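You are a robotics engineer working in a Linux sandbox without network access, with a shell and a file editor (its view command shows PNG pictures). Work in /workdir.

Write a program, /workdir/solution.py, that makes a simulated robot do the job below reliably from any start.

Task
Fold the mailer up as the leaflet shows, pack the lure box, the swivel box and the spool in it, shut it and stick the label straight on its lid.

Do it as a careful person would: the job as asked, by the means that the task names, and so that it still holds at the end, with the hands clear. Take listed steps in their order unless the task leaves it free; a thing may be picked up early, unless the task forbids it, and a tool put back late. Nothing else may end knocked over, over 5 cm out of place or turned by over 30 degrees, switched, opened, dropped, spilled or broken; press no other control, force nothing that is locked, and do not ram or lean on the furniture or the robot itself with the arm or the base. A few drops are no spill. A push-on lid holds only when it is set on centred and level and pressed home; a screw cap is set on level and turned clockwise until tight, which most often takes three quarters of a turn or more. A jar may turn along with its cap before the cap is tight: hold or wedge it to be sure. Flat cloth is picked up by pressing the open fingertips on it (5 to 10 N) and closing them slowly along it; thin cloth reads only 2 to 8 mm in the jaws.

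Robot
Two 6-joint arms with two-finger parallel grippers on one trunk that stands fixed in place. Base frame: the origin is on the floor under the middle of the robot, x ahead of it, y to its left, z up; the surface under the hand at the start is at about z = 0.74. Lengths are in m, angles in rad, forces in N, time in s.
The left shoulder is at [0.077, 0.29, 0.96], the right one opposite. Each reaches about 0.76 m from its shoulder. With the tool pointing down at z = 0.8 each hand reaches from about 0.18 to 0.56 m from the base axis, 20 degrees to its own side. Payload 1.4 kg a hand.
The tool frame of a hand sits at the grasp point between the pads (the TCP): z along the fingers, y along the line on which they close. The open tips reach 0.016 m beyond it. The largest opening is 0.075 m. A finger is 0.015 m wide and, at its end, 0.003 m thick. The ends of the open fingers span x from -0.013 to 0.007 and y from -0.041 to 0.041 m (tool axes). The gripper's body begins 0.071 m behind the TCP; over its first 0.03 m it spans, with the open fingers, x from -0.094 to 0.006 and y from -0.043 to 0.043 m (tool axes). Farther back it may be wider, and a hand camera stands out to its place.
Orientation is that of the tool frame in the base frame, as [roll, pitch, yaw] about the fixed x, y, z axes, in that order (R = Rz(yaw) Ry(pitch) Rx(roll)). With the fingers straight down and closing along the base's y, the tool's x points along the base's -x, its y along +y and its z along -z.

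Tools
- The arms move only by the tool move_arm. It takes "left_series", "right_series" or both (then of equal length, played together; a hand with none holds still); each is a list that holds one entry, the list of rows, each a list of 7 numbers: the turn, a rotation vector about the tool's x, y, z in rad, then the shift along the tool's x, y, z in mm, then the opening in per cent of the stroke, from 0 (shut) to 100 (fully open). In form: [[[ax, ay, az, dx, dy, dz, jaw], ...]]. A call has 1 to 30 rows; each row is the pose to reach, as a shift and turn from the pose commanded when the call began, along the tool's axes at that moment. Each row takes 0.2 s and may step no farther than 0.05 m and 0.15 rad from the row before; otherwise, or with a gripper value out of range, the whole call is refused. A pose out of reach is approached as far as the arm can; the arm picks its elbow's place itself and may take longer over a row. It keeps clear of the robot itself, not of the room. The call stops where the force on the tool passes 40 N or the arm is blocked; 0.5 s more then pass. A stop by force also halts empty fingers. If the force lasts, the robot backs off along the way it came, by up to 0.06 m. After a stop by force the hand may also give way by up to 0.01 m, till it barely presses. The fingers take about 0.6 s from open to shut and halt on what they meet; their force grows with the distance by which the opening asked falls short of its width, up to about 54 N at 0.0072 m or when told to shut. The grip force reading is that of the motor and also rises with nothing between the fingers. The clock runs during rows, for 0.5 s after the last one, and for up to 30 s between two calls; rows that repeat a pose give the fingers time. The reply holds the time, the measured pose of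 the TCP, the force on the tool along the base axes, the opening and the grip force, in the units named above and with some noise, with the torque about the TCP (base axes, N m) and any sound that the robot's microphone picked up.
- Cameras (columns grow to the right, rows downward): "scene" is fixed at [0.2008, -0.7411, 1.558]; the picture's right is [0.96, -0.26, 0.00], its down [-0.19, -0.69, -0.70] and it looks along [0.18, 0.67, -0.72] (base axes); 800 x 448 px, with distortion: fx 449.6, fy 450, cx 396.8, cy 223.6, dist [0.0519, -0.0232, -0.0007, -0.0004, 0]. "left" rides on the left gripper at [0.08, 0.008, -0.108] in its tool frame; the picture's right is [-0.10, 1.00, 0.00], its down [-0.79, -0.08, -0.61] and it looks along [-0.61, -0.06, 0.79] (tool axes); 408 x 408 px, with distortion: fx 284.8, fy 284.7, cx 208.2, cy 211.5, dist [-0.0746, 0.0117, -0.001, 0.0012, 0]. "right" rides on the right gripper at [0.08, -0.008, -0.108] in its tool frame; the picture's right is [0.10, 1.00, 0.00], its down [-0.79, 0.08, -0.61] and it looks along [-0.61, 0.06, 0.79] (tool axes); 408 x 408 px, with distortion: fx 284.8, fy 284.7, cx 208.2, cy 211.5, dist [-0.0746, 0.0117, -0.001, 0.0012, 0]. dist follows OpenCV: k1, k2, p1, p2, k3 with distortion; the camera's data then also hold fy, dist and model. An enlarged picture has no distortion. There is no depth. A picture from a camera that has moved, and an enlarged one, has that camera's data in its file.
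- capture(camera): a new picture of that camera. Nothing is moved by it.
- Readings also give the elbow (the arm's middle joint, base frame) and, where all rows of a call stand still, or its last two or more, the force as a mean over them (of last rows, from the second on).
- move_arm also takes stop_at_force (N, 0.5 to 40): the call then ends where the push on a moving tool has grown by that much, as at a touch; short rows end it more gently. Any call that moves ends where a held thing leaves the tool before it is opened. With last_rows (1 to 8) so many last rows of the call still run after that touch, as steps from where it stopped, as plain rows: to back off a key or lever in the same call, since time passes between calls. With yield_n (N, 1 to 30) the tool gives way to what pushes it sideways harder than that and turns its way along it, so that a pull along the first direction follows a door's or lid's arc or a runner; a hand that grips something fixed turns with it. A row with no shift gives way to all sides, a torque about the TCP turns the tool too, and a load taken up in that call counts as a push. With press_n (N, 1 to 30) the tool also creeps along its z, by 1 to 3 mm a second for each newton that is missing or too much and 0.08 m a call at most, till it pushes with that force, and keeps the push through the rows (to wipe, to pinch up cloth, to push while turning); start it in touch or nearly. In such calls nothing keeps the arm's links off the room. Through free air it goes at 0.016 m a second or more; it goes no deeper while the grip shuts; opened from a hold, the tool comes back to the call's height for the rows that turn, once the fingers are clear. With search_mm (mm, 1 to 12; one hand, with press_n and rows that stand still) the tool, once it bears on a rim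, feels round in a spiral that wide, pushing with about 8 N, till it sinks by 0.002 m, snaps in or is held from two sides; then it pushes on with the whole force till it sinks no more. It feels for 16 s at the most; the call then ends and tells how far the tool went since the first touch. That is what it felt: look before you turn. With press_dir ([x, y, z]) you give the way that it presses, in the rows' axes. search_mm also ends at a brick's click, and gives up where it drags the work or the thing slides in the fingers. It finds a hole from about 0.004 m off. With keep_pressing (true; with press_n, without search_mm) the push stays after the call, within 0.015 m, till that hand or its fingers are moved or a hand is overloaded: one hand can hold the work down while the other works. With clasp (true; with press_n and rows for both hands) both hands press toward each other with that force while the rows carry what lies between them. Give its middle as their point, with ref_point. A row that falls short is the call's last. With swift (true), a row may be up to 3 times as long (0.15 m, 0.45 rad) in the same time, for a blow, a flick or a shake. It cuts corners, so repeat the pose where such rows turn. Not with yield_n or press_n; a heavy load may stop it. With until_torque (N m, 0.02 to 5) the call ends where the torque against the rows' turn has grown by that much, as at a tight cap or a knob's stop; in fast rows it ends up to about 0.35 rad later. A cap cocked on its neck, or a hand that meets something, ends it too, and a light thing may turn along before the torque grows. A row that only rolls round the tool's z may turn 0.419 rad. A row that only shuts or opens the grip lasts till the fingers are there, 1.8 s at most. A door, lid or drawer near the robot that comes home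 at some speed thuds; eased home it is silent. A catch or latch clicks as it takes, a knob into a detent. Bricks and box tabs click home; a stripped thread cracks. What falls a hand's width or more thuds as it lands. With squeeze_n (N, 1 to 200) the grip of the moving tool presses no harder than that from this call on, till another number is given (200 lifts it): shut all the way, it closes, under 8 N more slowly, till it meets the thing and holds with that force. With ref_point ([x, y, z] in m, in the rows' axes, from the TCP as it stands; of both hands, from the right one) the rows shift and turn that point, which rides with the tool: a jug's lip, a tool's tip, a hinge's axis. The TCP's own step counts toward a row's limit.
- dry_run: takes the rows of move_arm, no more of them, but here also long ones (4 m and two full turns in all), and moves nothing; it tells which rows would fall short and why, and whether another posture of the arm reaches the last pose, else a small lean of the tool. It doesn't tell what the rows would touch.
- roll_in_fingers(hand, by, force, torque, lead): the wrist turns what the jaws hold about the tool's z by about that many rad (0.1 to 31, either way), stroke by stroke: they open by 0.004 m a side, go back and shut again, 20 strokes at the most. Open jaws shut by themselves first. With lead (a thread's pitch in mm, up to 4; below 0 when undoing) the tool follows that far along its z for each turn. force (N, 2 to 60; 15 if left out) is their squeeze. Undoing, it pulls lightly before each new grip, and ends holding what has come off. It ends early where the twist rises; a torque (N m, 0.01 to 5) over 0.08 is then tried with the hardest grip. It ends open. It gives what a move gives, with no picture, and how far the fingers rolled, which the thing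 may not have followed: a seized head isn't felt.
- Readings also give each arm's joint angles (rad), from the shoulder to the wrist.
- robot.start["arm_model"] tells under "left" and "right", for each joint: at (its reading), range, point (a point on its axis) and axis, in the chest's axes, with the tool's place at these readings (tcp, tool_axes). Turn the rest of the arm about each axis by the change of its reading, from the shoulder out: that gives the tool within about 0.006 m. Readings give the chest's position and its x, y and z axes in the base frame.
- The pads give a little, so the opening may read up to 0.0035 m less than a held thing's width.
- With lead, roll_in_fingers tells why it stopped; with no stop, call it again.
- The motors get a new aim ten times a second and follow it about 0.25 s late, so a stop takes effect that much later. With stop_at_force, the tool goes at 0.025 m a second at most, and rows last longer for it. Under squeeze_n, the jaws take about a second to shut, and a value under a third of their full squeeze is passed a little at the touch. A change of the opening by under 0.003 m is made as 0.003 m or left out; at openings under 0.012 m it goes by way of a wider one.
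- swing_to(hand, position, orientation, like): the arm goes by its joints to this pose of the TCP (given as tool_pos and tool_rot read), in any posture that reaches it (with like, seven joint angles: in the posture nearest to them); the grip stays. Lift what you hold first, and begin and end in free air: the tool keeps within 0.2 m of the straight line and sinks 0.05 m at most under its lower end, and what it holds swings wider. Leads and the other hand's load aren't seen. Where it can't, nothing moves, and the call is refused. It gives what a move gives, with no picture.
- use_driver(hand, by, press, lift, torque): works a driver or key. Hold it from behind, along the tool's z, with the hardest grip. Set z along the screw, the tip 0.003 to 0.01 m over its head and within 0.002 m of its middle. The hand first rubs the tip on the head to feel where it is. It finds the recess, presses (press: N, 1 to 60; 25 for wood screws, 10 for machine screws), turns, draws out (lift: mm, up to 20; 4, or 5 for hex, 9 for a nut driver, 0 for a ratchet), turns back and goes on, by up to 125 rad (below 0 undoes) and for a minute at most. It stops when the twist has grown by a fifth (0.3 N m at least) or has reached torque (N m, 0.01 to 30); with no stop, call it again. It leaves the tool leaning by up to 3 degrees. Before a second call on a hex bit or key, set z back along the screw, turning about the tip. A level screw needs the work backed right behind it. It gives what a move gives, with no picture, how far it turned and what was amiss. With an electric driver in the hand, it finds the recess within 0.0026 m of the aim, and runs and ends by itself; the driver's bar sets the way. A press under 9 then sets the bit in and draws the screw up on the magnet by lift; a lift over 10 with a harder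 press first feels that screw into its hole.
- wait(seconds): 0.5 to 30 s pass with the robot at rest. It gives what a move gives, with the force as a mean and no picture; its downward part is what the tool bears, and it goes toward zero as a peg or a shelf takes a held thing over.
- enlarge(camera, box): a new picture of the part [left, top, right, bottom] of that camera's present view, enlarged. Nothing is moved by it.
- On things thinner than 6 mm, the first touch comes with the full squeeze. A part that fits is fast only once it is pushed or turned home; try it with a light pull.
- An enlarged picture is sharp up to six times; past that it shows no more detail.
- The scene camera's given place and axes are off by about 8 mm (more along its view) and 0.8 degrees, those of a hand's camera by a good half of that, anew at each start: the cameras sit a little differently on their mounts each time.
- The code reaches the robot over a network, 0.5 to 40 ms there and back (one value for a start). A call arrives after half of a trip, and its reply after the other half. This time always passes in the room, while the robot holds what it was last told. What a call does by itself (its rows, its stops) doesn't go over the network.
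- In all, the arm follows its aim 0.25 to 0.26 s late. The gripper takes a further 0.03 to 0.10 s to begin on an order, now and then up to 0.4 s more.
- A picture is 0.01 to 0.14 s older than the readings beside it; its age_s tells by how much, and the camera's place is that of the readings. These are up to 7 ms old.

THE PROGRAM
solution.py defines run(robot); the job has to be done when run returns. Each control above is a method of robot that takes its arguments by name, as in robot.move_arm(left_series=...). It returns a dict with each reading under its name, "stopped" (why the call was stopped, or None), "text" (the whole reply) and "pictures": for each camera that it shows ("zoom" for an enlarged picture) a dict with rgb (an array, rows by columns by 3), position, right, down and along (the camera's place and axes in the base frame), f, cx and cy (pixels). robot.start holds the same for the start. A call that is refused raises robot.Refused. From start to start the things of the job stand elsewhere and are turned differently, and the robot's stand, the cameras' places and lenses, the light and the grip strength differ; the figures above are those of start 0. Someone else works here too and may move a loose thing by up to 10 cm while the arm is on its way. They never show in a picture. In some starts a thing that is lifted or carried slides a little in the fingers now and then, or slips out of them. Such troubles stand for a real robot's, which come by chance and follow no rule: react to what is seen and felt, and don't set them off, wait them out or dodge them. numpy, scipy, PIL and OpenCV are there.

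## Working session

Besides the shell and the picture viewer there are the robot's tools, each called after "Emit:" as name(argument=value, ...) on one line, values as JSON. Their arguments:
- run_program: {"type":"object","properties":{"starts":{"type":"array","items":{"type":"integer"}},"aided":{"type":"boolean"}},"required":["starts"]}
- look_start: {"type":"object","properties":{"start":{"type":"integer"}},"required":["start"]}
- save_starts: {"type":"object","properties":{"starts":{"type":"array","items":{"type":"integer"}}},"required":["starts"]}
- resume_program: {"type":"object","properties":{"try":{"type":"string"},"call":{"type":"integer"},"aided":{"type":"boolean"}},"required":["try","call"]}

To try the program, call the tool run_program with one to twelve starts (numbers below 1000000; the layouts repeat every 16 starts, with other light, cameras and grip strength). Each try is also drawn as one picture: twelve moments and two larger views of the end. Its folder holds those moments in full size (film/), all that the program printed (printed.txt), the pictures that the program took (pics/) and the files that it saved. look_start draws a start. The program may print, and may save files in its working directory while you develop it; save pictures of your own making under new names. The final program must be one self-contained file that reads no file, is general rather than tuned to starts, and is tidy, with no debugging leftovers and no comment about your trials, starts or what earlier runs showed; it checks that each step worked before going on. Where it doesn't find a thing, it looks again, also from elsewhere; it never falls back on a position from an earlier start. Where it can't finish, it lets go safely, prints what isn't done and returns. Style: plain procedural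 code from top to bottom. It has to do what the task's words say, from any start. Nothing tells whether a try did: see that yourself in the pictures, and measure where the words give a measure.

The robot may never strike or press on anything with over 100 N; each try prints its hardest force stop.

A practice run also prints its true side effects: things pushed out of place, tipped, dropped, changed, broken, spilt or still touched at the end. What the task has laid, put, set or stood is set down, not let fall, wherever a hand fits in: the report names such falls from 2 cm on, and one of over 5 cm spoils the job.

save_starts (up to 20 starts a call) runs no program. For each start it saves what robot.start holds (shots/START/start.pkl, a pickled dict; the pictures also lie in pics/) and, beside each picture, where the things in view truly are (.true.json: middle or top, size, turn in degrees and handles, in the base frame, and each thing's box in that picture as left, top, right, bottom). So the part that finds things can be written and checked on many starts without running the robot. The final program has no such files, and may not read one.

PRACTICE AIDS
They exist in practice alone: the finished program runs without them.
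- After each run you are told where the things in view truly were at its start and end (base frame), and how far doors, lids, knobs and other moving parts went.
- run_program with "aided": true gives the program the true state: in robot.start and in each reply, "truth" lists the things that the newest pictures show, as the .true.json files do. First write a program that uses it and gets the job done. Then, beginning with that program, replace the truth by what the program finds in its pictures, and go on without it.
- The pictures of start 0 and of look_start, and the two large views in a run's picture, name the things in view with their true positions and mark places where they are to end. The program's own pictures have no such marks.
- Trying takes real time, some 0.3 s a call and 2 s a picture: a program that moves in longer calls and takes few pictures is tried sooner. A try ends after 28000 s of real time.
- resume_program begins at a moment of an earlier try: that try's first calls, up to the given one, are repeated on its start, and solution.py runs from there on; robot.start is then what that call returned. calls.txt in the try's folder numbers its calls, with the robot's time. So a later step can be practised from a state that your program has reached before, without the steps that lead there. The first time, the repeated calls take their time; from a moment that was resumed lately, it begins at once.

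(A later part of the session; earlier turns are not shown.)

```bash
cd /workdir; ls; wc -l src/*.py dev/*.py; cat src/10_arm.py
```

```text
dev
old
pics
runs
shots
solution.py
src
src_071
start0
v
   299 src/10_arm.py
   169 src/20_cam.py
   164 src/30_blank.py
    94 src/35_things.py
    37 src/40_model.py
    68 src/45_plan.py
    94 src/50_moves.py
    85 src/52_look.py
    98 src/54_items.py
   149 src/56_slide.py
   303 src/60_fold.py
    54 src/65_pack.py
   155 src/70_shut.py
    96 src/75_label.py
    45 dev/base0.py
    96 dev/chk.py
   118 dev/dbg.py
    20 dev/e1.py
    27 dev/e10.py
    21 dev/e11.py
    27 dev/e12.py
    18 dev/e13.py
    39 dev/e14.py
    31 dev/e15.py
    30 dev/e16.py
    31 dev/e17.py
    33 dev/e18.py
    18 dev/e19.py
    30 dev/e2.py
     6 dev/e20.py
    18 dev/e21.py
    11 dev/e22.py
     9 dev/e23.py
    13 dev/e24.py
    11 dev/e25.py
     7 dev/e26.py
    12 dev/e27.py
    22 dev/e28.py
    14 dev/e29.py
    26 dev/e3.py
    13 dev/e30.py
    11 dev/e31.py
    19 dev/e32.py
    25 dev/e33.py
     5 dev/e34.py
     6 dev/e35.py
    49 dev/e4.py
     1 dev/e40.py
    28 dev/e41.py
    22 dev/e5.py
    20 dev/e6.py
    22 dev/e7.py
    18 dev/e8.py
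    19 dev/e9.py
    71 dev/fake.py
    30 dev/feas.py
    12 dev/fit2.py
    34 dev/fit3.py
    12 dev/fit4.py
    25 dev/fit5.py
     6 dev/fit6.py
    19 dev/fit7.py
    15 dev/fitarm.py
    29 dev/kin.py
    11 dev/lab.py
    14 dev/lg.py
    35 dev/mock.py
    14 dev/mont.py
     9 dev/off.py
   190 dev/old_60_fold.py
    15 dev/opt1.py
     4 dev/sub.py
    13 dev/top16.py
    27 dev/vis0.py
    41 dev/w1.py
  3482 total
import re
from itertools import product

import cv2
import numpy as np
from scipy.optimize import least_squares
from scipy.spatial.transform import Rotation as Rot

TABLE = 0.74
HANDS = ('left', 'right')
SIDE = {'left': 1, 'right': -1}
OTHER = {'left': 'right', 'right': 'left'}
UP = np.array([0, 0, 1.0])

S = {}      # what the program knows so far: readings, calibration, places


class Failed(Exception):
    """A step did not work and cannot be put right."""


# ---------------------------------------------------------------- poses

def unit(v):
    return np.asarray(v, float) / np.linalg.norm(v)


def turn(axis, angle):
    """Rotation matrix about x, y or z (0, 1, 2); angle in rad."""
    c, s = np.cos(angle), np.sin(angle)
    i, j = (axis + 1) % 3, (axis + 2) % 3
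    R = np.eye(3)
    R[i, i], R[i, j], R[j, i], R[j, j] = c, -s, s, c
    return R


def frame(p=(0, 0, 0), R=np.eye(3)):
    T = np.eye(4)
    T[:3, :3], T[:3, 3] = R, p
    return T


def small(v):
    """The pose of a rotation vector followed by a shift."""
    return frame(v[3:6], cv2.Rodrigues(np.array(v[:3], float))[0])


def flat(x, y, yaw, z=TABLE):
    return frame([x, y, z], turn(2, yaw))


def inv(T):
    return frame(-T[:3, :3].T @ T[:3, 3], T[:3, :3].T)


def put(T, X):
    return np.asarray(X) @ T[:3, :3].T + T[:3, 3]


def shifted(T, d):
    return frame(T[:3, 3] + d, T[:3, :3])


def rotvec(R):
    return Rot.from_matrix(R[:3, :3]).as_rotvec()


def yaw_of(T):
    return np.arctan2(T[1, 0], T[0, 0])


def wrap(a, period=2 * np.pi):
    return (a + period / 2) % period - period / 2


# ---------------------------------------------------------------- arms
# A hand's pose is that of its fingertips' middle, with the tool's axes.

TO_TIP = frame([0, 0, 0.016])
WRIST_TO_TIP = np.array([0.044, 0, 0.1823])
TOOL_AT_ZERO = np.array([[0, 0, 1.0], [0, 1, 0], [-1, 0, 0]])
LIMITS = np.array([[-2.5, 2.5], [-1.536, 2.059], [0.45, 3.054], [-1.536, 1.536], [0.035, 3.107], [-2.059, 2.059]])
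PLAY = np.radians(0.1)
STIFFNESS = np.array([80, 80, 80, 12, 12, 12.0])     # N m per rad
# The corners of the open gripper and of its camera.
HULL = np.array([[x, s * y, z] for s in (-1, 1) for x, y, z in [
    (0.006, 0.041, 0), (-0.006, 0.041, 0), (0.008, 0.06, -0.086), (-0.097, 0.06, -0.076),
    (-0.1, 0.045, -0.126), (0.1, 0.025, -0.116), (0.1, 0.025, -0.146)]])


def forward(h, q):
    s = SIDE[h]
    R = turn(2, -s * q[0])
    p = np.array([0.06, 0.3 * s, 0.96]) + R @ [0.02, 0, 0]
    for angle, link in ((q[1], [0, 0, 0.264]), (q[2] - np.pi / 2, [0.245, 0, 0.06]), (q[3], [0.074, 0, 0])):
        R = R @ turn(1, angle)
        p = p + R @ link
    R = R @ turn(2, s * (q[4] - np.pi / 2)) @ turn(0, -s * q[5]) @ TOOL_AT_ZERO
    return frame(p + R @ WRIST_TO_TIP, R)


def joints_for(h, T):
    """The joint angles for a pose; beyond its reach the elbow comes out stretched."""
    s = SIDE[h]
    w = T[:3, 3] - T[:3, :3] @ WRIST_TO_TIP - [0.06, 0.3 * s, 0.96]
    swing = np.arctan2(w[1], w[0])
    M = turn(2, -swing) @ T[:3, :3] @ TOOL_AT_ZERO.T
    pitch = wrap(np.arctan2(-M[2, 0], M[0, 0]) - np.pi / 2) + np.pi / 2
    x, z = np.hypot(w[0], w[1]) - 0.02 - 0.074 * np.cos(pitch), w[2] + 0.074 * np.sin(pitch)
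    upper, fore = 0.264, np.hypot(0.245, 0.06)
    bend = np.arccos(np.clip((x * x + z * z - upper ** 2 - fore ** 2) / (2 * upper * fore), -1, 1))
    shoulder = np.arctan2(x, z) - np.arctan2(fore * np.sin(bend), upper + fore * np.cos(bend))
    elbow = bend + np.arctan2(0.06, 0.245)
    return np.array([-s * swing, shoulder, elbow, pitch - shoulder - elbow + np.pi / 2,
                     np.pi / 2 + s * np.arcsin(np.clip(M[1, 0], -1, 1)), -s * np.arctan2(-M[1, 2], M[1, 1])])


def room(h, T):
    """How far (rad) the tightest joint is from its end at this pose."""
    q = joints_for(h, T) - S['offset'][h]
    return min((q - LIMITS[:, 0]).min(), (LIMITS[:, 1] - q).min())


def read_pose(h):
    r = S['reply']
    return frame(r[h + '_tool_pos'], Rot.from_euler('xyz', r[h + '_tool_rot']).as_matrix()) @ TO_TIP


def hand(h):
    """Where the hand truly is, by its calibrated readings."""
    return forward(h, joints_for(h, read_pose(h)) + S['offset'][h] - PLAY * S['way'][h])


def note(reply):
    for h in HANDS:
        moved = np.delete(np.array(reply[h + '_joint angles']) - S['reply'][h + '_joint angles'], 2)
        S['way'][h] = np.clip(S['way'][h] + moved / 0.004, -1, 1)
    S['reply'] = reply


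def trailing(q, sense):
    """How far the joints' friction holds them behind their orders when they turn in these senses."""
    pitch = q[1] + q[2] + q[3] - np.pi / 2
    load = 8.85 * np.sin(q[1]) + 4.82 + 0.87 * np.cos(pitch)
    friction = [0.41, 0.38 + 0.1 * load, 0.89, 0.63 + 0.66 * abs(np.cos(pitch) * np.sin(q[4])),
                0.72 + 0.455 * abs(np.sin(pitch) * np.cos(q[4])), 0.65]
    return np.radians(sense * friction - [0, 0.02 * load, 0.12, 0.08, 0.06, 0])


def sag(h, q, force):
    """How far the joints give when the fingertips push with this force."""
    tip = forward(h, q)[:3, 3]
    return np.array([(forward(h, q + 1e-4 * e)[:3, 3] - tip) @ force for e in np.eye(6)]) / 1e-4 / STIFFNESS


def orders_for(h, poses, push):
    """The joint orders that take the hand through the poses. The push is one to end with, or one for each pose."""
    if push.ndim == 1:
        push = np.linspace(S['push'][h], push, len(poses) + 1)[1:]
    orders, last, give = [], joints_for(h, S['aim'][h]), sag(h, joints_for(h, S['aim'][h]), S['push'][h])
    for k, T in enumerate(poses):
        q, force = joints_for(h, T), push[min(k, len(push) - 1)]
        before, give = give, sag(h, q, force) if force.any() else np.zeros(6)
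        S['sense'][h] = np.clip(S['sense'][h] + (q - last + give - before) / 0.002, -1, 1)
        orders.append(q - S['offset'][h] + trailing(q, S['sense'][h]) + give)
        last = q
    S['aim'][h], S['push'][h] = poses[-1], push[-1]
    return orders


def rows_needed(h, a, b):
    poses = [forward(h, a + (b - a) * k / 4) @ inv(TO_TIP) for k in range(5)]
    steps = [inv(A) @ B for A, B in zip(poses, poses[1:])]
    return int(4 * max(max(np.linalg.norm(D[:3, 3]) / 0.04, np.linalg.norm(rotvec(D)) / 0.135) for D in steps)) + 1


def send(stops, **options):
    """Send the hands through a list of joint orders with openings. Returns what is left of it after a stop."""
    rows, last = [], S['order']
    for stop in stops:
        n = max(rows_needed(h, last[h], q) for h, (q, _) in stop.items())
        rows += [{h: (last[h] + (q - last[h]) * i / n, opening) for h, (q, opening) in stop.items()} for i in range(1, n + 1)]
        last = {h: q for h, (q, _) in stop.items()}
    for first in range(0, len(rows), 30):
        series, part = {}, rows[first:first + 30]
        for h in last:
            start = TO_TIP @ inv(forward(h, S['order'][h]))
            steps = [(start @ forward(h, row[h][0]) @ inv(TO_TIP), row[h][1]) for row in part]
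            series[h + '_series'] = [[[*map(float, rotvec(D)), *map(float, 1000 * D[:3, 3]), float(opening)]
                                      for D, opening in steps]]
            S['order'][h] = part[-1][h][0]
        note(S['robot'].move_arm(**series, **options))
        if S['reply']['stopped'] or 'out of reach' in S['reply']['text']:
            row = re.search(r'row (\d+)', S['reply']['stopped'] or '')
            return rows[first + (max(int(row[1]) - 2, 0) if row else 0):]
    return []


def play(paths, jaw=None, push=None, **options):
    """Run the hands through their lists of poses, a pose a row. False if that was cut short.
    A hand's opening (per cent) and push are one for all poses or one for each."""
    count = max(len(p) for p in paths.values())
    jaws = {h: np.ravel((jaw or {}).get(h, S['jaw'][h])).tolist() for h in paths}
    S['jaw'].update({h: j[-1] for h, j in jaws.items()})
    orders = {h: orders_for(h, (list(p) + [p[-1]] * count)[:count], np.array((push or {}).get(h, S['push'][h]), float))
              for h, p in paths.items()}
    stops = [{h: (orders[h][k], jaws[h][min(k, len(jaws[h]) - 1)]) for h in paths} for k in range(count)]
    idle = {h: (S['order'][h], S['jaw'][h]) for h in HANDS if h not in paths}
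    for _ in range(5):
        stops = send(stops, **options)
        if not stops:
            return True
        # A stop takes both hands' orders back. Card that only brushed past open fingers is no reason to give up.
        cause = S['reply']['stopped'] or ''
        for h in HANDS:
            sync(h)
        if idle:
            send([idle] * 2)
        if 'left the tool' not in cause or any(h + ' hand' in cause and not opening for h, (_, opening) in {**idle, **stops[0]}.items()):
            break
    for h in paths:
        S['aim'][h], S['sense'][h], S['push'][h] = hand(h), np.zeros(6), np.zeros(3)
    return False


def reachable(h, poses):
    """Whether the robot finds that the hand can go to these poses, clear of its own body."""
    steps = [TO_TIP @ inv(forward(h, S['order'][h])) @ forward(h, joints_for(h, T) - S['offset'][h]) @ inv(TO_TIP) for T in poses]
    rows = [[*map(float, rotvec(D)), *map(float, 1000 * D[:3, 3]), 50.0] for D in steps]
    return 'short' not in S['robot'].dry_run(**{h + '_series': [rows]})['text']


def sync(h):
    """Make the hand's order, and our record of it, the place where it is."""
    T = read_pose(h) @ inv(TO_TIP)
    try:
        note(S['robot'].swing_to(hand=h, position=T[:3, 3].tolist(), like=list(S['reply'][h + '_joint angles']),
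                                 orientation=Rot.from_matrix(T[:3, :3]).as_euler('xyz').tolist()))
    except S['robot'].Refused:
        pass
    S['order'][h] = joints_for(h, T @ TO_TIP)


def line(A, B, step=0.02, swing=0.09):
    """Poses on the straight way from A (left out) to B."""
    v, d = rotvec(inv(A) @ B), B[:3, 3] - A[:3, 3]
    n = int(max(1, np.ceil(np.linalg.norm(d) / step), np.ceil(np.linalg.norm(v) / swing)))
    return [frame(A[:3, 3] + d * k / n, A[:3, :3] @ cv2.Rodrigues(v * k / n)[0]) for k in range(1, n + 1)]


def lines(A, stops, step=0.02, swing=0.09):
    return [T for a, b in zip([A] + list(stops), stops) for T in line(a, b, step, swing)]


def arc(h, A, B):
    """Poses on the way from A (left out) to B along which the joints turn evenly."""
    a, b = joints_for(h, A), joints_for(h, B)
    coarse = [forward(h, a + (b - a) * k / 8) for k in range(9)]
    n = 8 * max(max(np.linalg.norm(P[:3, 3] - Q[:3, 3]) / 0.024, np.linalg.norm(rotvec(inv(P) @ Q)) / 0.11)
                for P, Q in zip(coarse, coarse[1:]))
    n = int(max(n, np.abs(b - a).max() / 0.11)) + 1
    return [forward(h, a + (b - a) * k / n) for k in range(1, n + 1)]


def move(h, *stops, step=0.02, jaw=None, push=None, rest=0, **options):
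    """Move one hand in straight lines through the stops."""
    path = lines(S['aim'][h], stops, step)
    return play({h: path + path[-1:] * rest}, None if jaw is None else {h: jaw},
                None if push is None else {h: push}, **options)


def grip(h, jaw, **options):
    """Set the opening (per cent) and return the width that is reached."""
    play({h: [S['aim'][h]] * 5}, {h: jaw}, **options)
    return S['reply'][h + '_grip_width']


def begin(robot):
    S.update(robot=robot, reply=robot.start)
    for key in ('offset', 'way', 'sense'):
        S[key] = {h: np.zeros(6) for h in HANDS}
    S['push'] = {h: np.zeros(3) for h in HANDS}
    S['aim'] = {h: read_pose(h) for h in HANDS}
    S['order'] = {h: joints_for(h, read_pose(h)) for h in HANDS}
    S['jaw'] = {h: 100 for h in HANDS}
    S['mount'] = {h: MOUNT[h] for h in HANDS}
    S.update(grey={}, held={}, pinch={h: DEEP for h in HANDS}, angles={}, place={}, tipped=False)


def pointing(p, heading, lean, roll=0):
    """A hand at p, leaning its fingers by `lean` degrees from straight down toward `heading`.
    At roll 0 the fingers' straight edges and the camera are on the side it leans away from."""
    heading, lean, roll = np.radians([heading, lean, roll])
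    return frame(p, turn(2, heading) @ turn(1, -lean) @ turn(2, roll) @ np.diag([-1.0, 1, -1]))


def parked(h):
    return pointing([0.25, 0.33 * SIDE[h], 0.95], 9 * SIDE[h], 0)
```

```bash
cd /workdir; cat src/50_moves.py src/60_fold.py
```

```text
# ---------------------------------------------------------------- moves in the mailer's frame (mm, degrees, N)
# A move is written for the right hand on the mailer's right side, and mirrored for the left hand.

EX, EY = np.array([1.0, 0, 0]), np.array([0, 1.0, 0])


def mirror(h, v):
    return np.asarray(v, float) * [-SIDE[h], 1, 1]


def at(h, p, heading, lean, roll=0, tilt=0, finger=0):
    """Like pointing(); tilt leans the fingers on to the left of the heading.
    The point that comes to p lies `finger` mm from the middle, along the line on which they close."""
    s = -SIDE[h]
    heading, lean, tilt, roll = np.radians([90 + s * (heading - 90), lean, s * tilt, s * roll])
    R = turn(2, heading) @ turn(1, -lean) @ turn(0, tilt) @ turn(2, roll) @ np.diag([-1.0, 1, -1])
    return S['box'] @ frame(mirror(h, p) / 1000, R) @ frame([0, -s * finger / 1000, 0])


def on(name, angles, T):
    """A pose on the flat blank, carried along with a panel as that is folded."""
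    return S['box'] @ panel(name, angles) @ inv(S['box']) @ T


def along(h, force):
    return mirror(h, force) @ S['box'][:3, :3].T


def miss(h):
    """How far the fingertips are from their aim."""
    return mirror(h, 1000 * (hand(h)[:3, 3] - S['aim'][h][:3, 3]) @ S['box'][:3, :3])


def raised(T, mm):
    return shifted(T, UP * mm / 1000)


def backed(T, mm):
    return T @ frame([0, 0, -mm / 1000])


def ramp(t, *knots):
    """Straight lines through the knots (t, value, value, ...)."""
    knots = np.array(knots, float)
    return np.squeeze([np.interp(t, knots[:, 0], column) for column in knots[:, 1:].T])


def swing(hinge, out, angle, radius, off=0, inward=UP):
    """A point of a flap that lies along `out` when flat: `radius` from its hinge, `off` to its inner side."""
    c, s = np.cos(np.radians(angle)), np.sin(np.radians(angle))
    return np.asarray(hinge) + (radius * c - off * s) * out + (radius * s + off * c) * inward


def need(done, what='a move was cut short'):
    if not done:
        raise Failed(what)


def go(h, *stops, **options):
    need(move(h, *stops, **options))


def follow(h, poses, forces=None, jaw=None, rest=1, **options):
    need(play({h: list(poses) + [poses[-1]] * rest}, None if jaw is None else {h: jaw},
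              None if forces is None else {h: along(h, forces)}, **options))


def travel(h, *stops, jaw=None):
    """Go through free air, from stop to stop."""
    follow(h, [T for A, B in zip((S['aim'][h],) + stops, stops) for T in arc(h, A, B)], jaw=jaw, rest=0)


def aside(h):
    """Out of the other hand's way, above the mailer's flaps."""
    x, y = S['box'][:2, 3]
    return pointing([x - 0.07, y + 0.26 * SIDE[h], 0.9], -12 * SIDE[h], 5)


def hold(h, T, force=18):
    """Come down with shut fingers and keep pressing."""
    go(h, raised(T, 25), raised(T, 6), T, jaw=0)
    go(h, T, push=-force * UP, rest=2)


def let_go(h, mm=30):
    go(h, S['aim'][h], push=np.zeros(3), rest=1)
    go(h, raised(S['aim'][h], mm))


def stand_aside(h):
    let_go(h, 45)
    travel(h, aside(h))


# ---------------------------------------------------------------- folding the mailer up

# Holding the front wall: how far to the side, the hand's tilt, and how far up the wall.
DEEP, SHALLOW, PINCH_PRESS = (45, 33, 41), (28, 20, 52), 13
# Rolling a side over: on_side's figures from row to row.
ROLL = [(0, 13, 5, 73, 26, 0, 14, 15, 0), (4, 32, 12, 73, 26, 0, 16, 18, 0), (9, 60, 13, 73, 26, 0, 16, 26, 0),
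        (12, 75, 14, 50, 0, 0, 12, 30, -4), (16, 91, 15, 50, 0, 0, 8, 33, -4), (22, 91, 45, 48, 0, 62, 0, 33, -4),
        (27, 91, 75, 48, 0, 62, 0, 30, -3), (31, 91, 100, 48, 0, 60, 0, 30, -2), (37, 91, 135, 48, 0, 47, 0, 30, -2),
        (43, 91, 165, 50, 0, 27, 0, 30, -2), (45, 90, 173, 50, 0, 21, 0, 30, -1.5)]


def lead(slope):
    """The angle at which a hand takes the front wall when that slopes by this angle."""
    return slope + ramp(slope, (30, 18), (55, 0))


def fork(h, slope, floor, radius, off, opening):
    """The pose with the outer fingertip `off` mm from the front wall, which slopes by one angle, the floor by the other."""
    x, tilt, _ = S['pinch'][h]
    foot = swing([x, 47.5, 1.5], -EY, floor, 95)
    return at(h, swing(foot, -EY, slope, radius, off), 90, 90 - lead(slope), 90, tilt, 0.375 * opening)


def wall_pinch(h, angle):
    """The pose at which the hand that has taken the front wall holds it at this angle."""
    x, tilt, radius = S['pinch'][h]
    T = at(h, swing([x, -47.5, 1.5], -EY, angle, radius), 90, 90 - angle, 90, tilt)
    return S['held'][h] @ inv(S['box']) @ T


def behind_lid(h, angle, out=0, up=0):
    """The pose with the shut fingers behind the lid as it rises. They reach in past its wing."""
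    yaw, dip, roll, radius, off = ramp(angle, (12, 20, 44, 10, 137, -15), (21, 19, 31, 15, 135, -15), (30, 11, 22, 28, 134, -13),
                                       (40, 4, 19, 42, 130, -12), (50, -4, 16, 58, 126, -11), (60, -12, 12, 78, 122, -10),
                                       (70, -18, 7, 88, 117, -9), (80, -20, 1, 90, 113, -7), (100, -24, -5, 90, 110, -6))
    yaw, dip, roll = np.radians([yaw, dip + out * dip / 240, roll])
    z = mirror(h, [-np.cos(dip) * np.cos(yaw), np.cos(dip) * np.sin(yaw), -np.sin(dip)])
    across = -SIDE[h] * unit(np.cross(UP, z))
    R = np.c_[across, np.cross(z, across), z] @ turn(2, -SIDE[h] * roll)
    p = [61 + out, 47.5 + radius + (126 - radius) * min(out / 50, 1), off + up]
    return on('back', {'back': angle}, S['box'] @ frame(mirror(h, p) / 1000, R))


def behind_back_ear(h, angle, wall, off=0):
    heading, lean, gap = ramp(angle, (0, 164, 52, -9), (40, 163, 48, -6), (80, 160, 42, -4), (125, 150, 32, -3))
    wall += 11 * np.cos(np.radians(angle))
    rise, inward = swing(0, EY, wall, 1), swing(0, EY, wall, 0, 1)
    return at(h, swing(np.array([89.8, 47.5, 1.5]) + 24 * rise, EX, angle, 31, gap + off, inward), heading, lean, -90)


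def before_front_ear(h, angle, wall, off=-5):
    rise, inward = swing(0, -EY, wall, 1), swing(0, -EY, wall, 0, 1)
    return at(h, swing(np.array([89.8, -47.5, 1.5]) + 45 * rise, EX, angle, 30, off, inward), 90, 90 - wall, 90, 38)


def on_side(h, outer, inner, radius, depth, width, lean, tilt, off):
    """The pose with the inner finger, `depth` from its tip, on the inner wall's outside, `radius` from its crease."""
    apex = swing(swing([93.2, -0.3 * depth, 1.5], EX, outer, 73.2), EX, outer + inner / 2, 6.7)
    T = at(h, swing(apex, EX, outer + inner, radius, off), 180, lean, -90, -tilt, width / 2 + 0.23 * depth)
    return backed(T, -depth)


def on_back_wall():
    return at('right', [42, 102, 2], 173, 41)


def at_front_edge(angle, beyond=0):
    """The pose with the near fingertip at the blank's front edge, as that rises about the back wall's foot."""
    return at('left', swing([34, 47.5, 0], -EY, angle, 168 + beyond), 90, ramp(angle, (20, 10), (65, 30)), 90, finger=37.5)


def lift_front_edge():
    """A finger bears on the blank's front edge, low down, and carries it up by friction."""
    h, beyond = 'left', at_front_edge(0, 9)
    travel(h, raised(beyond, 45), jaw=100)
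    go(h, raised(beyond, 8), rest=1)
    go(h, raised(beyond, -5), step=0.003, rest=1)
    felt, press = (miss(h)[2] - 5) * UP, 3 * (past_edge(S['box']) > 0)
    go(h, raised(beyond, felt[2]), push=-press * UP)
    go(h, raised(at_front_edge(0), felt[2]), step=0.002, push=along(h, 6 * EY - press * UP), rest=2)
    felt = along(h, felt + miss(h)[1] * EY) / 1000
    print('  bears', miss(h), felt*1000)
    angles = np.r_[0, 1, 3, 6, np.arange(10, 81, 5)]
    follow(h, [shifted(at_front_edge(a), felt) for a in angles],
           [swing(0, -EY, a, -ramp(a, (20, 6), (50, 3.6)), ramp(a, (0, -press), (1, 0), (14, 1.9))) for a in angles])
    print('  top', miss(h))
    follow(h, [at_front_edge(a) for a in range(74, 30, -5)] + [shifted(at_front_edge(32, 18), along(h, [0.02, 0, 0.02]))],
           [0, 0, 0])


def tip_up_front():
    """Bend the flat blank at the back wall's foot, so that the front wall stays up in the air."""
    for _ in range(3):
        slide_to(S['station'])
        mark('slid')
        travel('right', raised(on_back_wall(), 40), jaw=0)
        hold('right', on_back_wall())
        pressed = S['box']
        for _ in range(5):
            lift_front_edge()
            S['tipped'], S['angles'] = True, {'back': 20}
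            if look('left', 'back')[0] > 20:
                return
            if np.abs(put(pressed, OUTLINE) - put(S['box'], OUTLINE)).max() > 0.025:
                break
        S['tipped'], S['angles'] = False, {}
        travel('left', aside('left'))
        stand_aside('right')
        look('right', doubt=2)
    raise Failed('the front edge could not be lifted')


def take_front_wall(h, slope, floor=0, pinch=DEEP):
    """Fork the front wall's edge and shut the fingers on it."""
    S['pinch'][h] = pinch
    below, opening = (-22, 80) if floor else (-20, 55)
    ready = fork(h, slope, floor, 94, below - 2, opening)
    travel(h, raised(ready, 45), jaw=opening)
    go(h, ready, step=0.012, rest=1)
    go(h, fork(h, slope, floor, pinch[2], below, opening), step=0.012, rest=1)
    openings = [j for j in (65, 50, 35, 22, 0, 0, 0, 0) if j < opening]
    follow(h, [fork(h, slope, floor, pinch[2], ramp(j, (0, -1), (35, -14), (opening, below)), j) for j in openings], jaw=openings)
    need(S['reply'][h + '_grip_width'] > 0.0008, 'the fingers missed the front wall')
    S['wall'], S['held'][h] = lead(slope), S['box']


def turn_front_wall(h, angle):
    angles = np.linspace(S['wall'], angle, int(abs(angle - S['wall']) / 4) + 3)[1:]
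    follow(h, [wall_pinch(h, t) for t in angles], [0, 0, -PINCH_PRESS])
    S['wall'] = S['angles']['front'] = angle


def release_front_wall(h):
    follow(h, [S['aim'][h]] * 5, [[0, 0, -4], [0, 0, 0]], jaw=[0, 0, 20, 35, 45])
    clear = backed(S['aim'][h], 96 - S['pinch'][h][2])
    go(h, clear, shifted(clear, along(h, [0.02, -0.02, 0.02])), step=0.015)
    travel(h, aside(h))


def hand_over(h, pinch=DEEP):
    """This hand takes the front wall from the other one."""
    take_front_wall(h, S['wall'], 0, pinch)
    turn_front_wall(h, S['wall'])
    release_front_wall(OTHER[h])


def shift_mailer(h, poses, yaws=(-102, -92, -82)):
    """This hand, which holds the front wall, slides the mailer to where there is most room for these poses."""
    grasp, here = inv(S['box']) @ S['aim'][h], put(S['box'], SLABS['floor'])
    poses = poses + [(h, S['aim'][h], 0), (h, backed(S['aim'][h], 55), 45)]
    card = card_points(S['angles'])

    def effort(M):
        halfway = (put(M, card) + put(S['box'], card)) / 2
        return 5 * np.linalg.norm(put(M, SLABS['floor']) - here, axis=1).max() + tightness(clearance(halfway).min() + 0.008)

    goal = best_place(poses, S['angles'], yaws, cost=effort)
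    print('shift', h, goal[:2, 3] * 1000, np.degrees(yaw_of(goal)), 'ease', round(1000 * ease(poses)), round(1000 * ease([(k, goal @ inv(S['box']) @ T, j) for k, T, j in poses])))
    if np.abs(put(goal, SLABS['floor']) - here).max() > 0.008:
        go(h, S['aim'][h], push=-2 * UP, rest=1)
        follow(h, [M @ grasp for M in line(S['box'], goal, 0.01, 0.05)])
        S['held'][h], S['box'] = goal @ inv(S['box']) @ S['held'][h], goal
        turn_front_wall(h, S['wall'])


def fold_back_ear(h, wall):
    y = 47.5 + min(22 / np.tan(np.radians(wall)), 50)
    travel(h, at(h, [166, y - 22, 62], 160, 50, -90), jaw=0)
    go(h, at(h, [156, y, 6], 164, 52, -90), step=0.015, rest=1)
    go(h, at(h, [122, y, 6], 164, 52, -90), step=0.008)
    angles = np.arange(0, 126, 7)
    inward = swing(0, EY, wall, 0, 1)
    follow(h, [behind_back_ear(h, e, wall) for e in angles], [swing(0, EX, e, 0, ramp(e, (0, 0.5), (20, 3.4)), inward) for e in angles])
    see('back ear top', h)
    follow(h, [behind_back_ear(h, e, wall, -5) for e in range(114, 50, -12)], [0, 0, 0])
    go(h, backed(S['aim'][h], 60))


def fold_front_ear(h, wall):
    T = before_front_ear(h, 0, wall, -16)
    travel(h, raised(backed(S['aim'][h], 30), 30), backed(T, 70), jaw=0)
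    go(h, T, step=0.012)
    angles = np.arange(0, 176, 8)
    inward = swing(0, -EY, wall, 0, 1)
    follow(h, [before_front_ear(h, e, wall) for e in angles], [swing(0, EX, e, 0, ramp(e, (0, 0.5), (20, 3.7)), inward) for e in angles])
    see('front ear top', h)
    follow(h, [before_front_ear(h, e, wall, -10) for e in range(165, 70, -12)], [0, 0, 0])
    go(h, raised(backed(S['aim'][h], 40), 40))


def rock(h, start, end):
    """Tip the mailer, held by its front wall, so that the flap on its far side comes off the table."""
    pivot = S['held'][h] @ frame(mirror(h, [0.0932, 0, 0]))
    held = inv(pivot) @ wall_pinch(h, S['wall'])
    follow(h, [pivot @ frame(R=turn(1, -SIDE[h] * np.radians(a))) @ held for a in np.linspace(start, end, 6)[1:]],
           [0, 0, -1 if end else -PINCH_PRESS], rest=2)


def roll_side(h):
    """Raise the side flap, roll its inner wall over the ears and squeeze the walls together."""
    T = on_side(h, *ramp(0, *ROLL))
    before = shifted(T, along(h, 0.018 * EX))
    travel(h, raised(before, 60), jaw=0)
    rock(OTHER[h], 0, 7)
    go(h, before, step=0.015, rest=1)
    go(h, T, step=0.004, push=along(h, -2 * EX), rest=2)
    rock(OTHER[h], 7, 0); see('scooped')
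    path = [ramp(t, *ROLL) for t in range(1, 46)]
    forces = [swing(0, EX, p[0] + p[1], -ramp(t, (5, 2), (12, 0)), ramp(t, (0, 1.3), (16, 1.5), (19, 3.5), (39, 3.5), (45, 1)))
              for t, p in enumerate(path, 1)]
    follow(h, [on_side(h, *p) for p in path], forces, [p[4] / 0.75 for p in path], rest=0)
    T = on_side(h, 90, 180, 50, 0, 9.7, 0, 30, -1.5)
    go(h, T, jaw=0, push=np.zeros(3), rest=4)
    need(0.007 < S['reply'][h + '_grip_width'] < 0.0105, 'the side did not fold flat')
    for squeeze, drag in ((9, 19), (15, 27)):
        go(h, T, rest=3, squeeze_n=squeeze)
        follow(h, [T] * 6, -np.linspace(drag / 3, drag, 6)[:, None] * UP, rest=1)
        clicked = 'click' in S['reply']['text']
        see('dragged', h); print(clicked, miss(h))
        if clicked:
            break
    move(h, raised(T, -8), push=np.zeros(3))
    go(h, S['aim'][h], jaw=40, rest=3, squeeze_n=200)
    go(h, raised(backed(S['aim'][h], 45), 38))
    return clicked


def raise_back_wall(h, start):
    """Lift the wing, reach under it and swing the lid up, with the back wall, until the ears lock in the side walls."""
    start = min(start, 66)
    T, lift = behind_lid(h, start, 70, -5), ramp(start, (22, 42), (45, 12), (60, 0))
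    travel(h, raised(backed(T, 60), 60), jaw=0)
    go(h, backed(T, 40), T, behind_lid(h, start, 52, lift), behind_lid(h, start, 22, lift / 4), behind_lid(h, start - 1), step=0.012)
    see('under', h); print(miss(h))
    angles = np.r_[np.arange(start, 58, 4), np.arange(max(start, 60), 99, 2)]
    follow(h, [behind_lid(h, t) for t in angles],
           [swing(0, EY, t, 0, ramp(t, (start, 1), (start + 8, 2.6), (76, 2.6), (86, 6))) for t in angles])
    see('back top'); print(miss(h))
    go(h, behind_lid(h, 86), push=np.zeros(3))
    travel(h, at(h, [175, 58, 125], 178, 62, -75))


def fold_ears(h):
    back, front = ('back ear', -SIDE[h]), ('front ear', -SIDE[h])
    wall, = look(h, 'back')
    todo = [back, front]
    for _ in range(3):
        if back in todo:
            fold_back_ear(h, wall)
            S['angles'][back] = 65
        if front in todo:
            fold_front_ear(h, S['wall'])
            S['angles'][front] = 90
        wall, *ears = look(h, 'back', back, front)
        todo = [name for name, angle, least in zip((back, front), ears, (45, 60)) if angle < least]
        if not todo:
            return
    raise Failed('an ear does not stay folded')


def fold_side(h):
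    s = -SIDE[h]
    clicked = roll_side(h)
    S['angles'].update({('outer', s): 90, ('top', s): 83, ('inner', s): 97, ('front ear', s): 90})
    need(clicked, 'a side wall did not click home')


def fold_up():
    tip_up_front()
    mark('V')
    take_front_wall('left', S['angles']['back'], S['angles']['back'])
    stand_aside('right')
    go('left', wall_pinch('left', S['wall']), push=-6 * UP, step=0.008, rest=1)
    S['tipped'], S['angles']['back'] = False, 30
    turn_front_wall('left', 82)
    mark('P')
    shift_mailer('left', ear_poses('right') + taking_poses('right'))
    fold_ears('right')
    hand_over('right')
    shift_mailer('right', ear_poses('left') + side_poses('left') + taking_poses('left'))
    mark('H1')
    fold_ears('left')
    turn_front_wall('right', 90)
    mark('E2')
    fold_side('left')
    look('left', 'back')
    hand_over('left')
    shift_mailer('left', side_poses('right') + back_poses() + [('left', packing_pose(name), 60) for name in ITEMS])
    look('right', 'back')
    mark('H2')
    fold_side('right')
    wall, = look('right', 'back')
    for _ in range(3):
        raise_back_wall('right', wall)
        S['angles'].update({'back': 88, ('wing', 1): 20, ('back ear', -1): 90, ('back ear', 1): 90})
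        wall, _ = look('right', 'back', ('wing', 1))
        if wall > 83:
            travel('right', aside('right'))
            release_front_wall('left')
            return
    raise Failed('the back wall does not stand')
```

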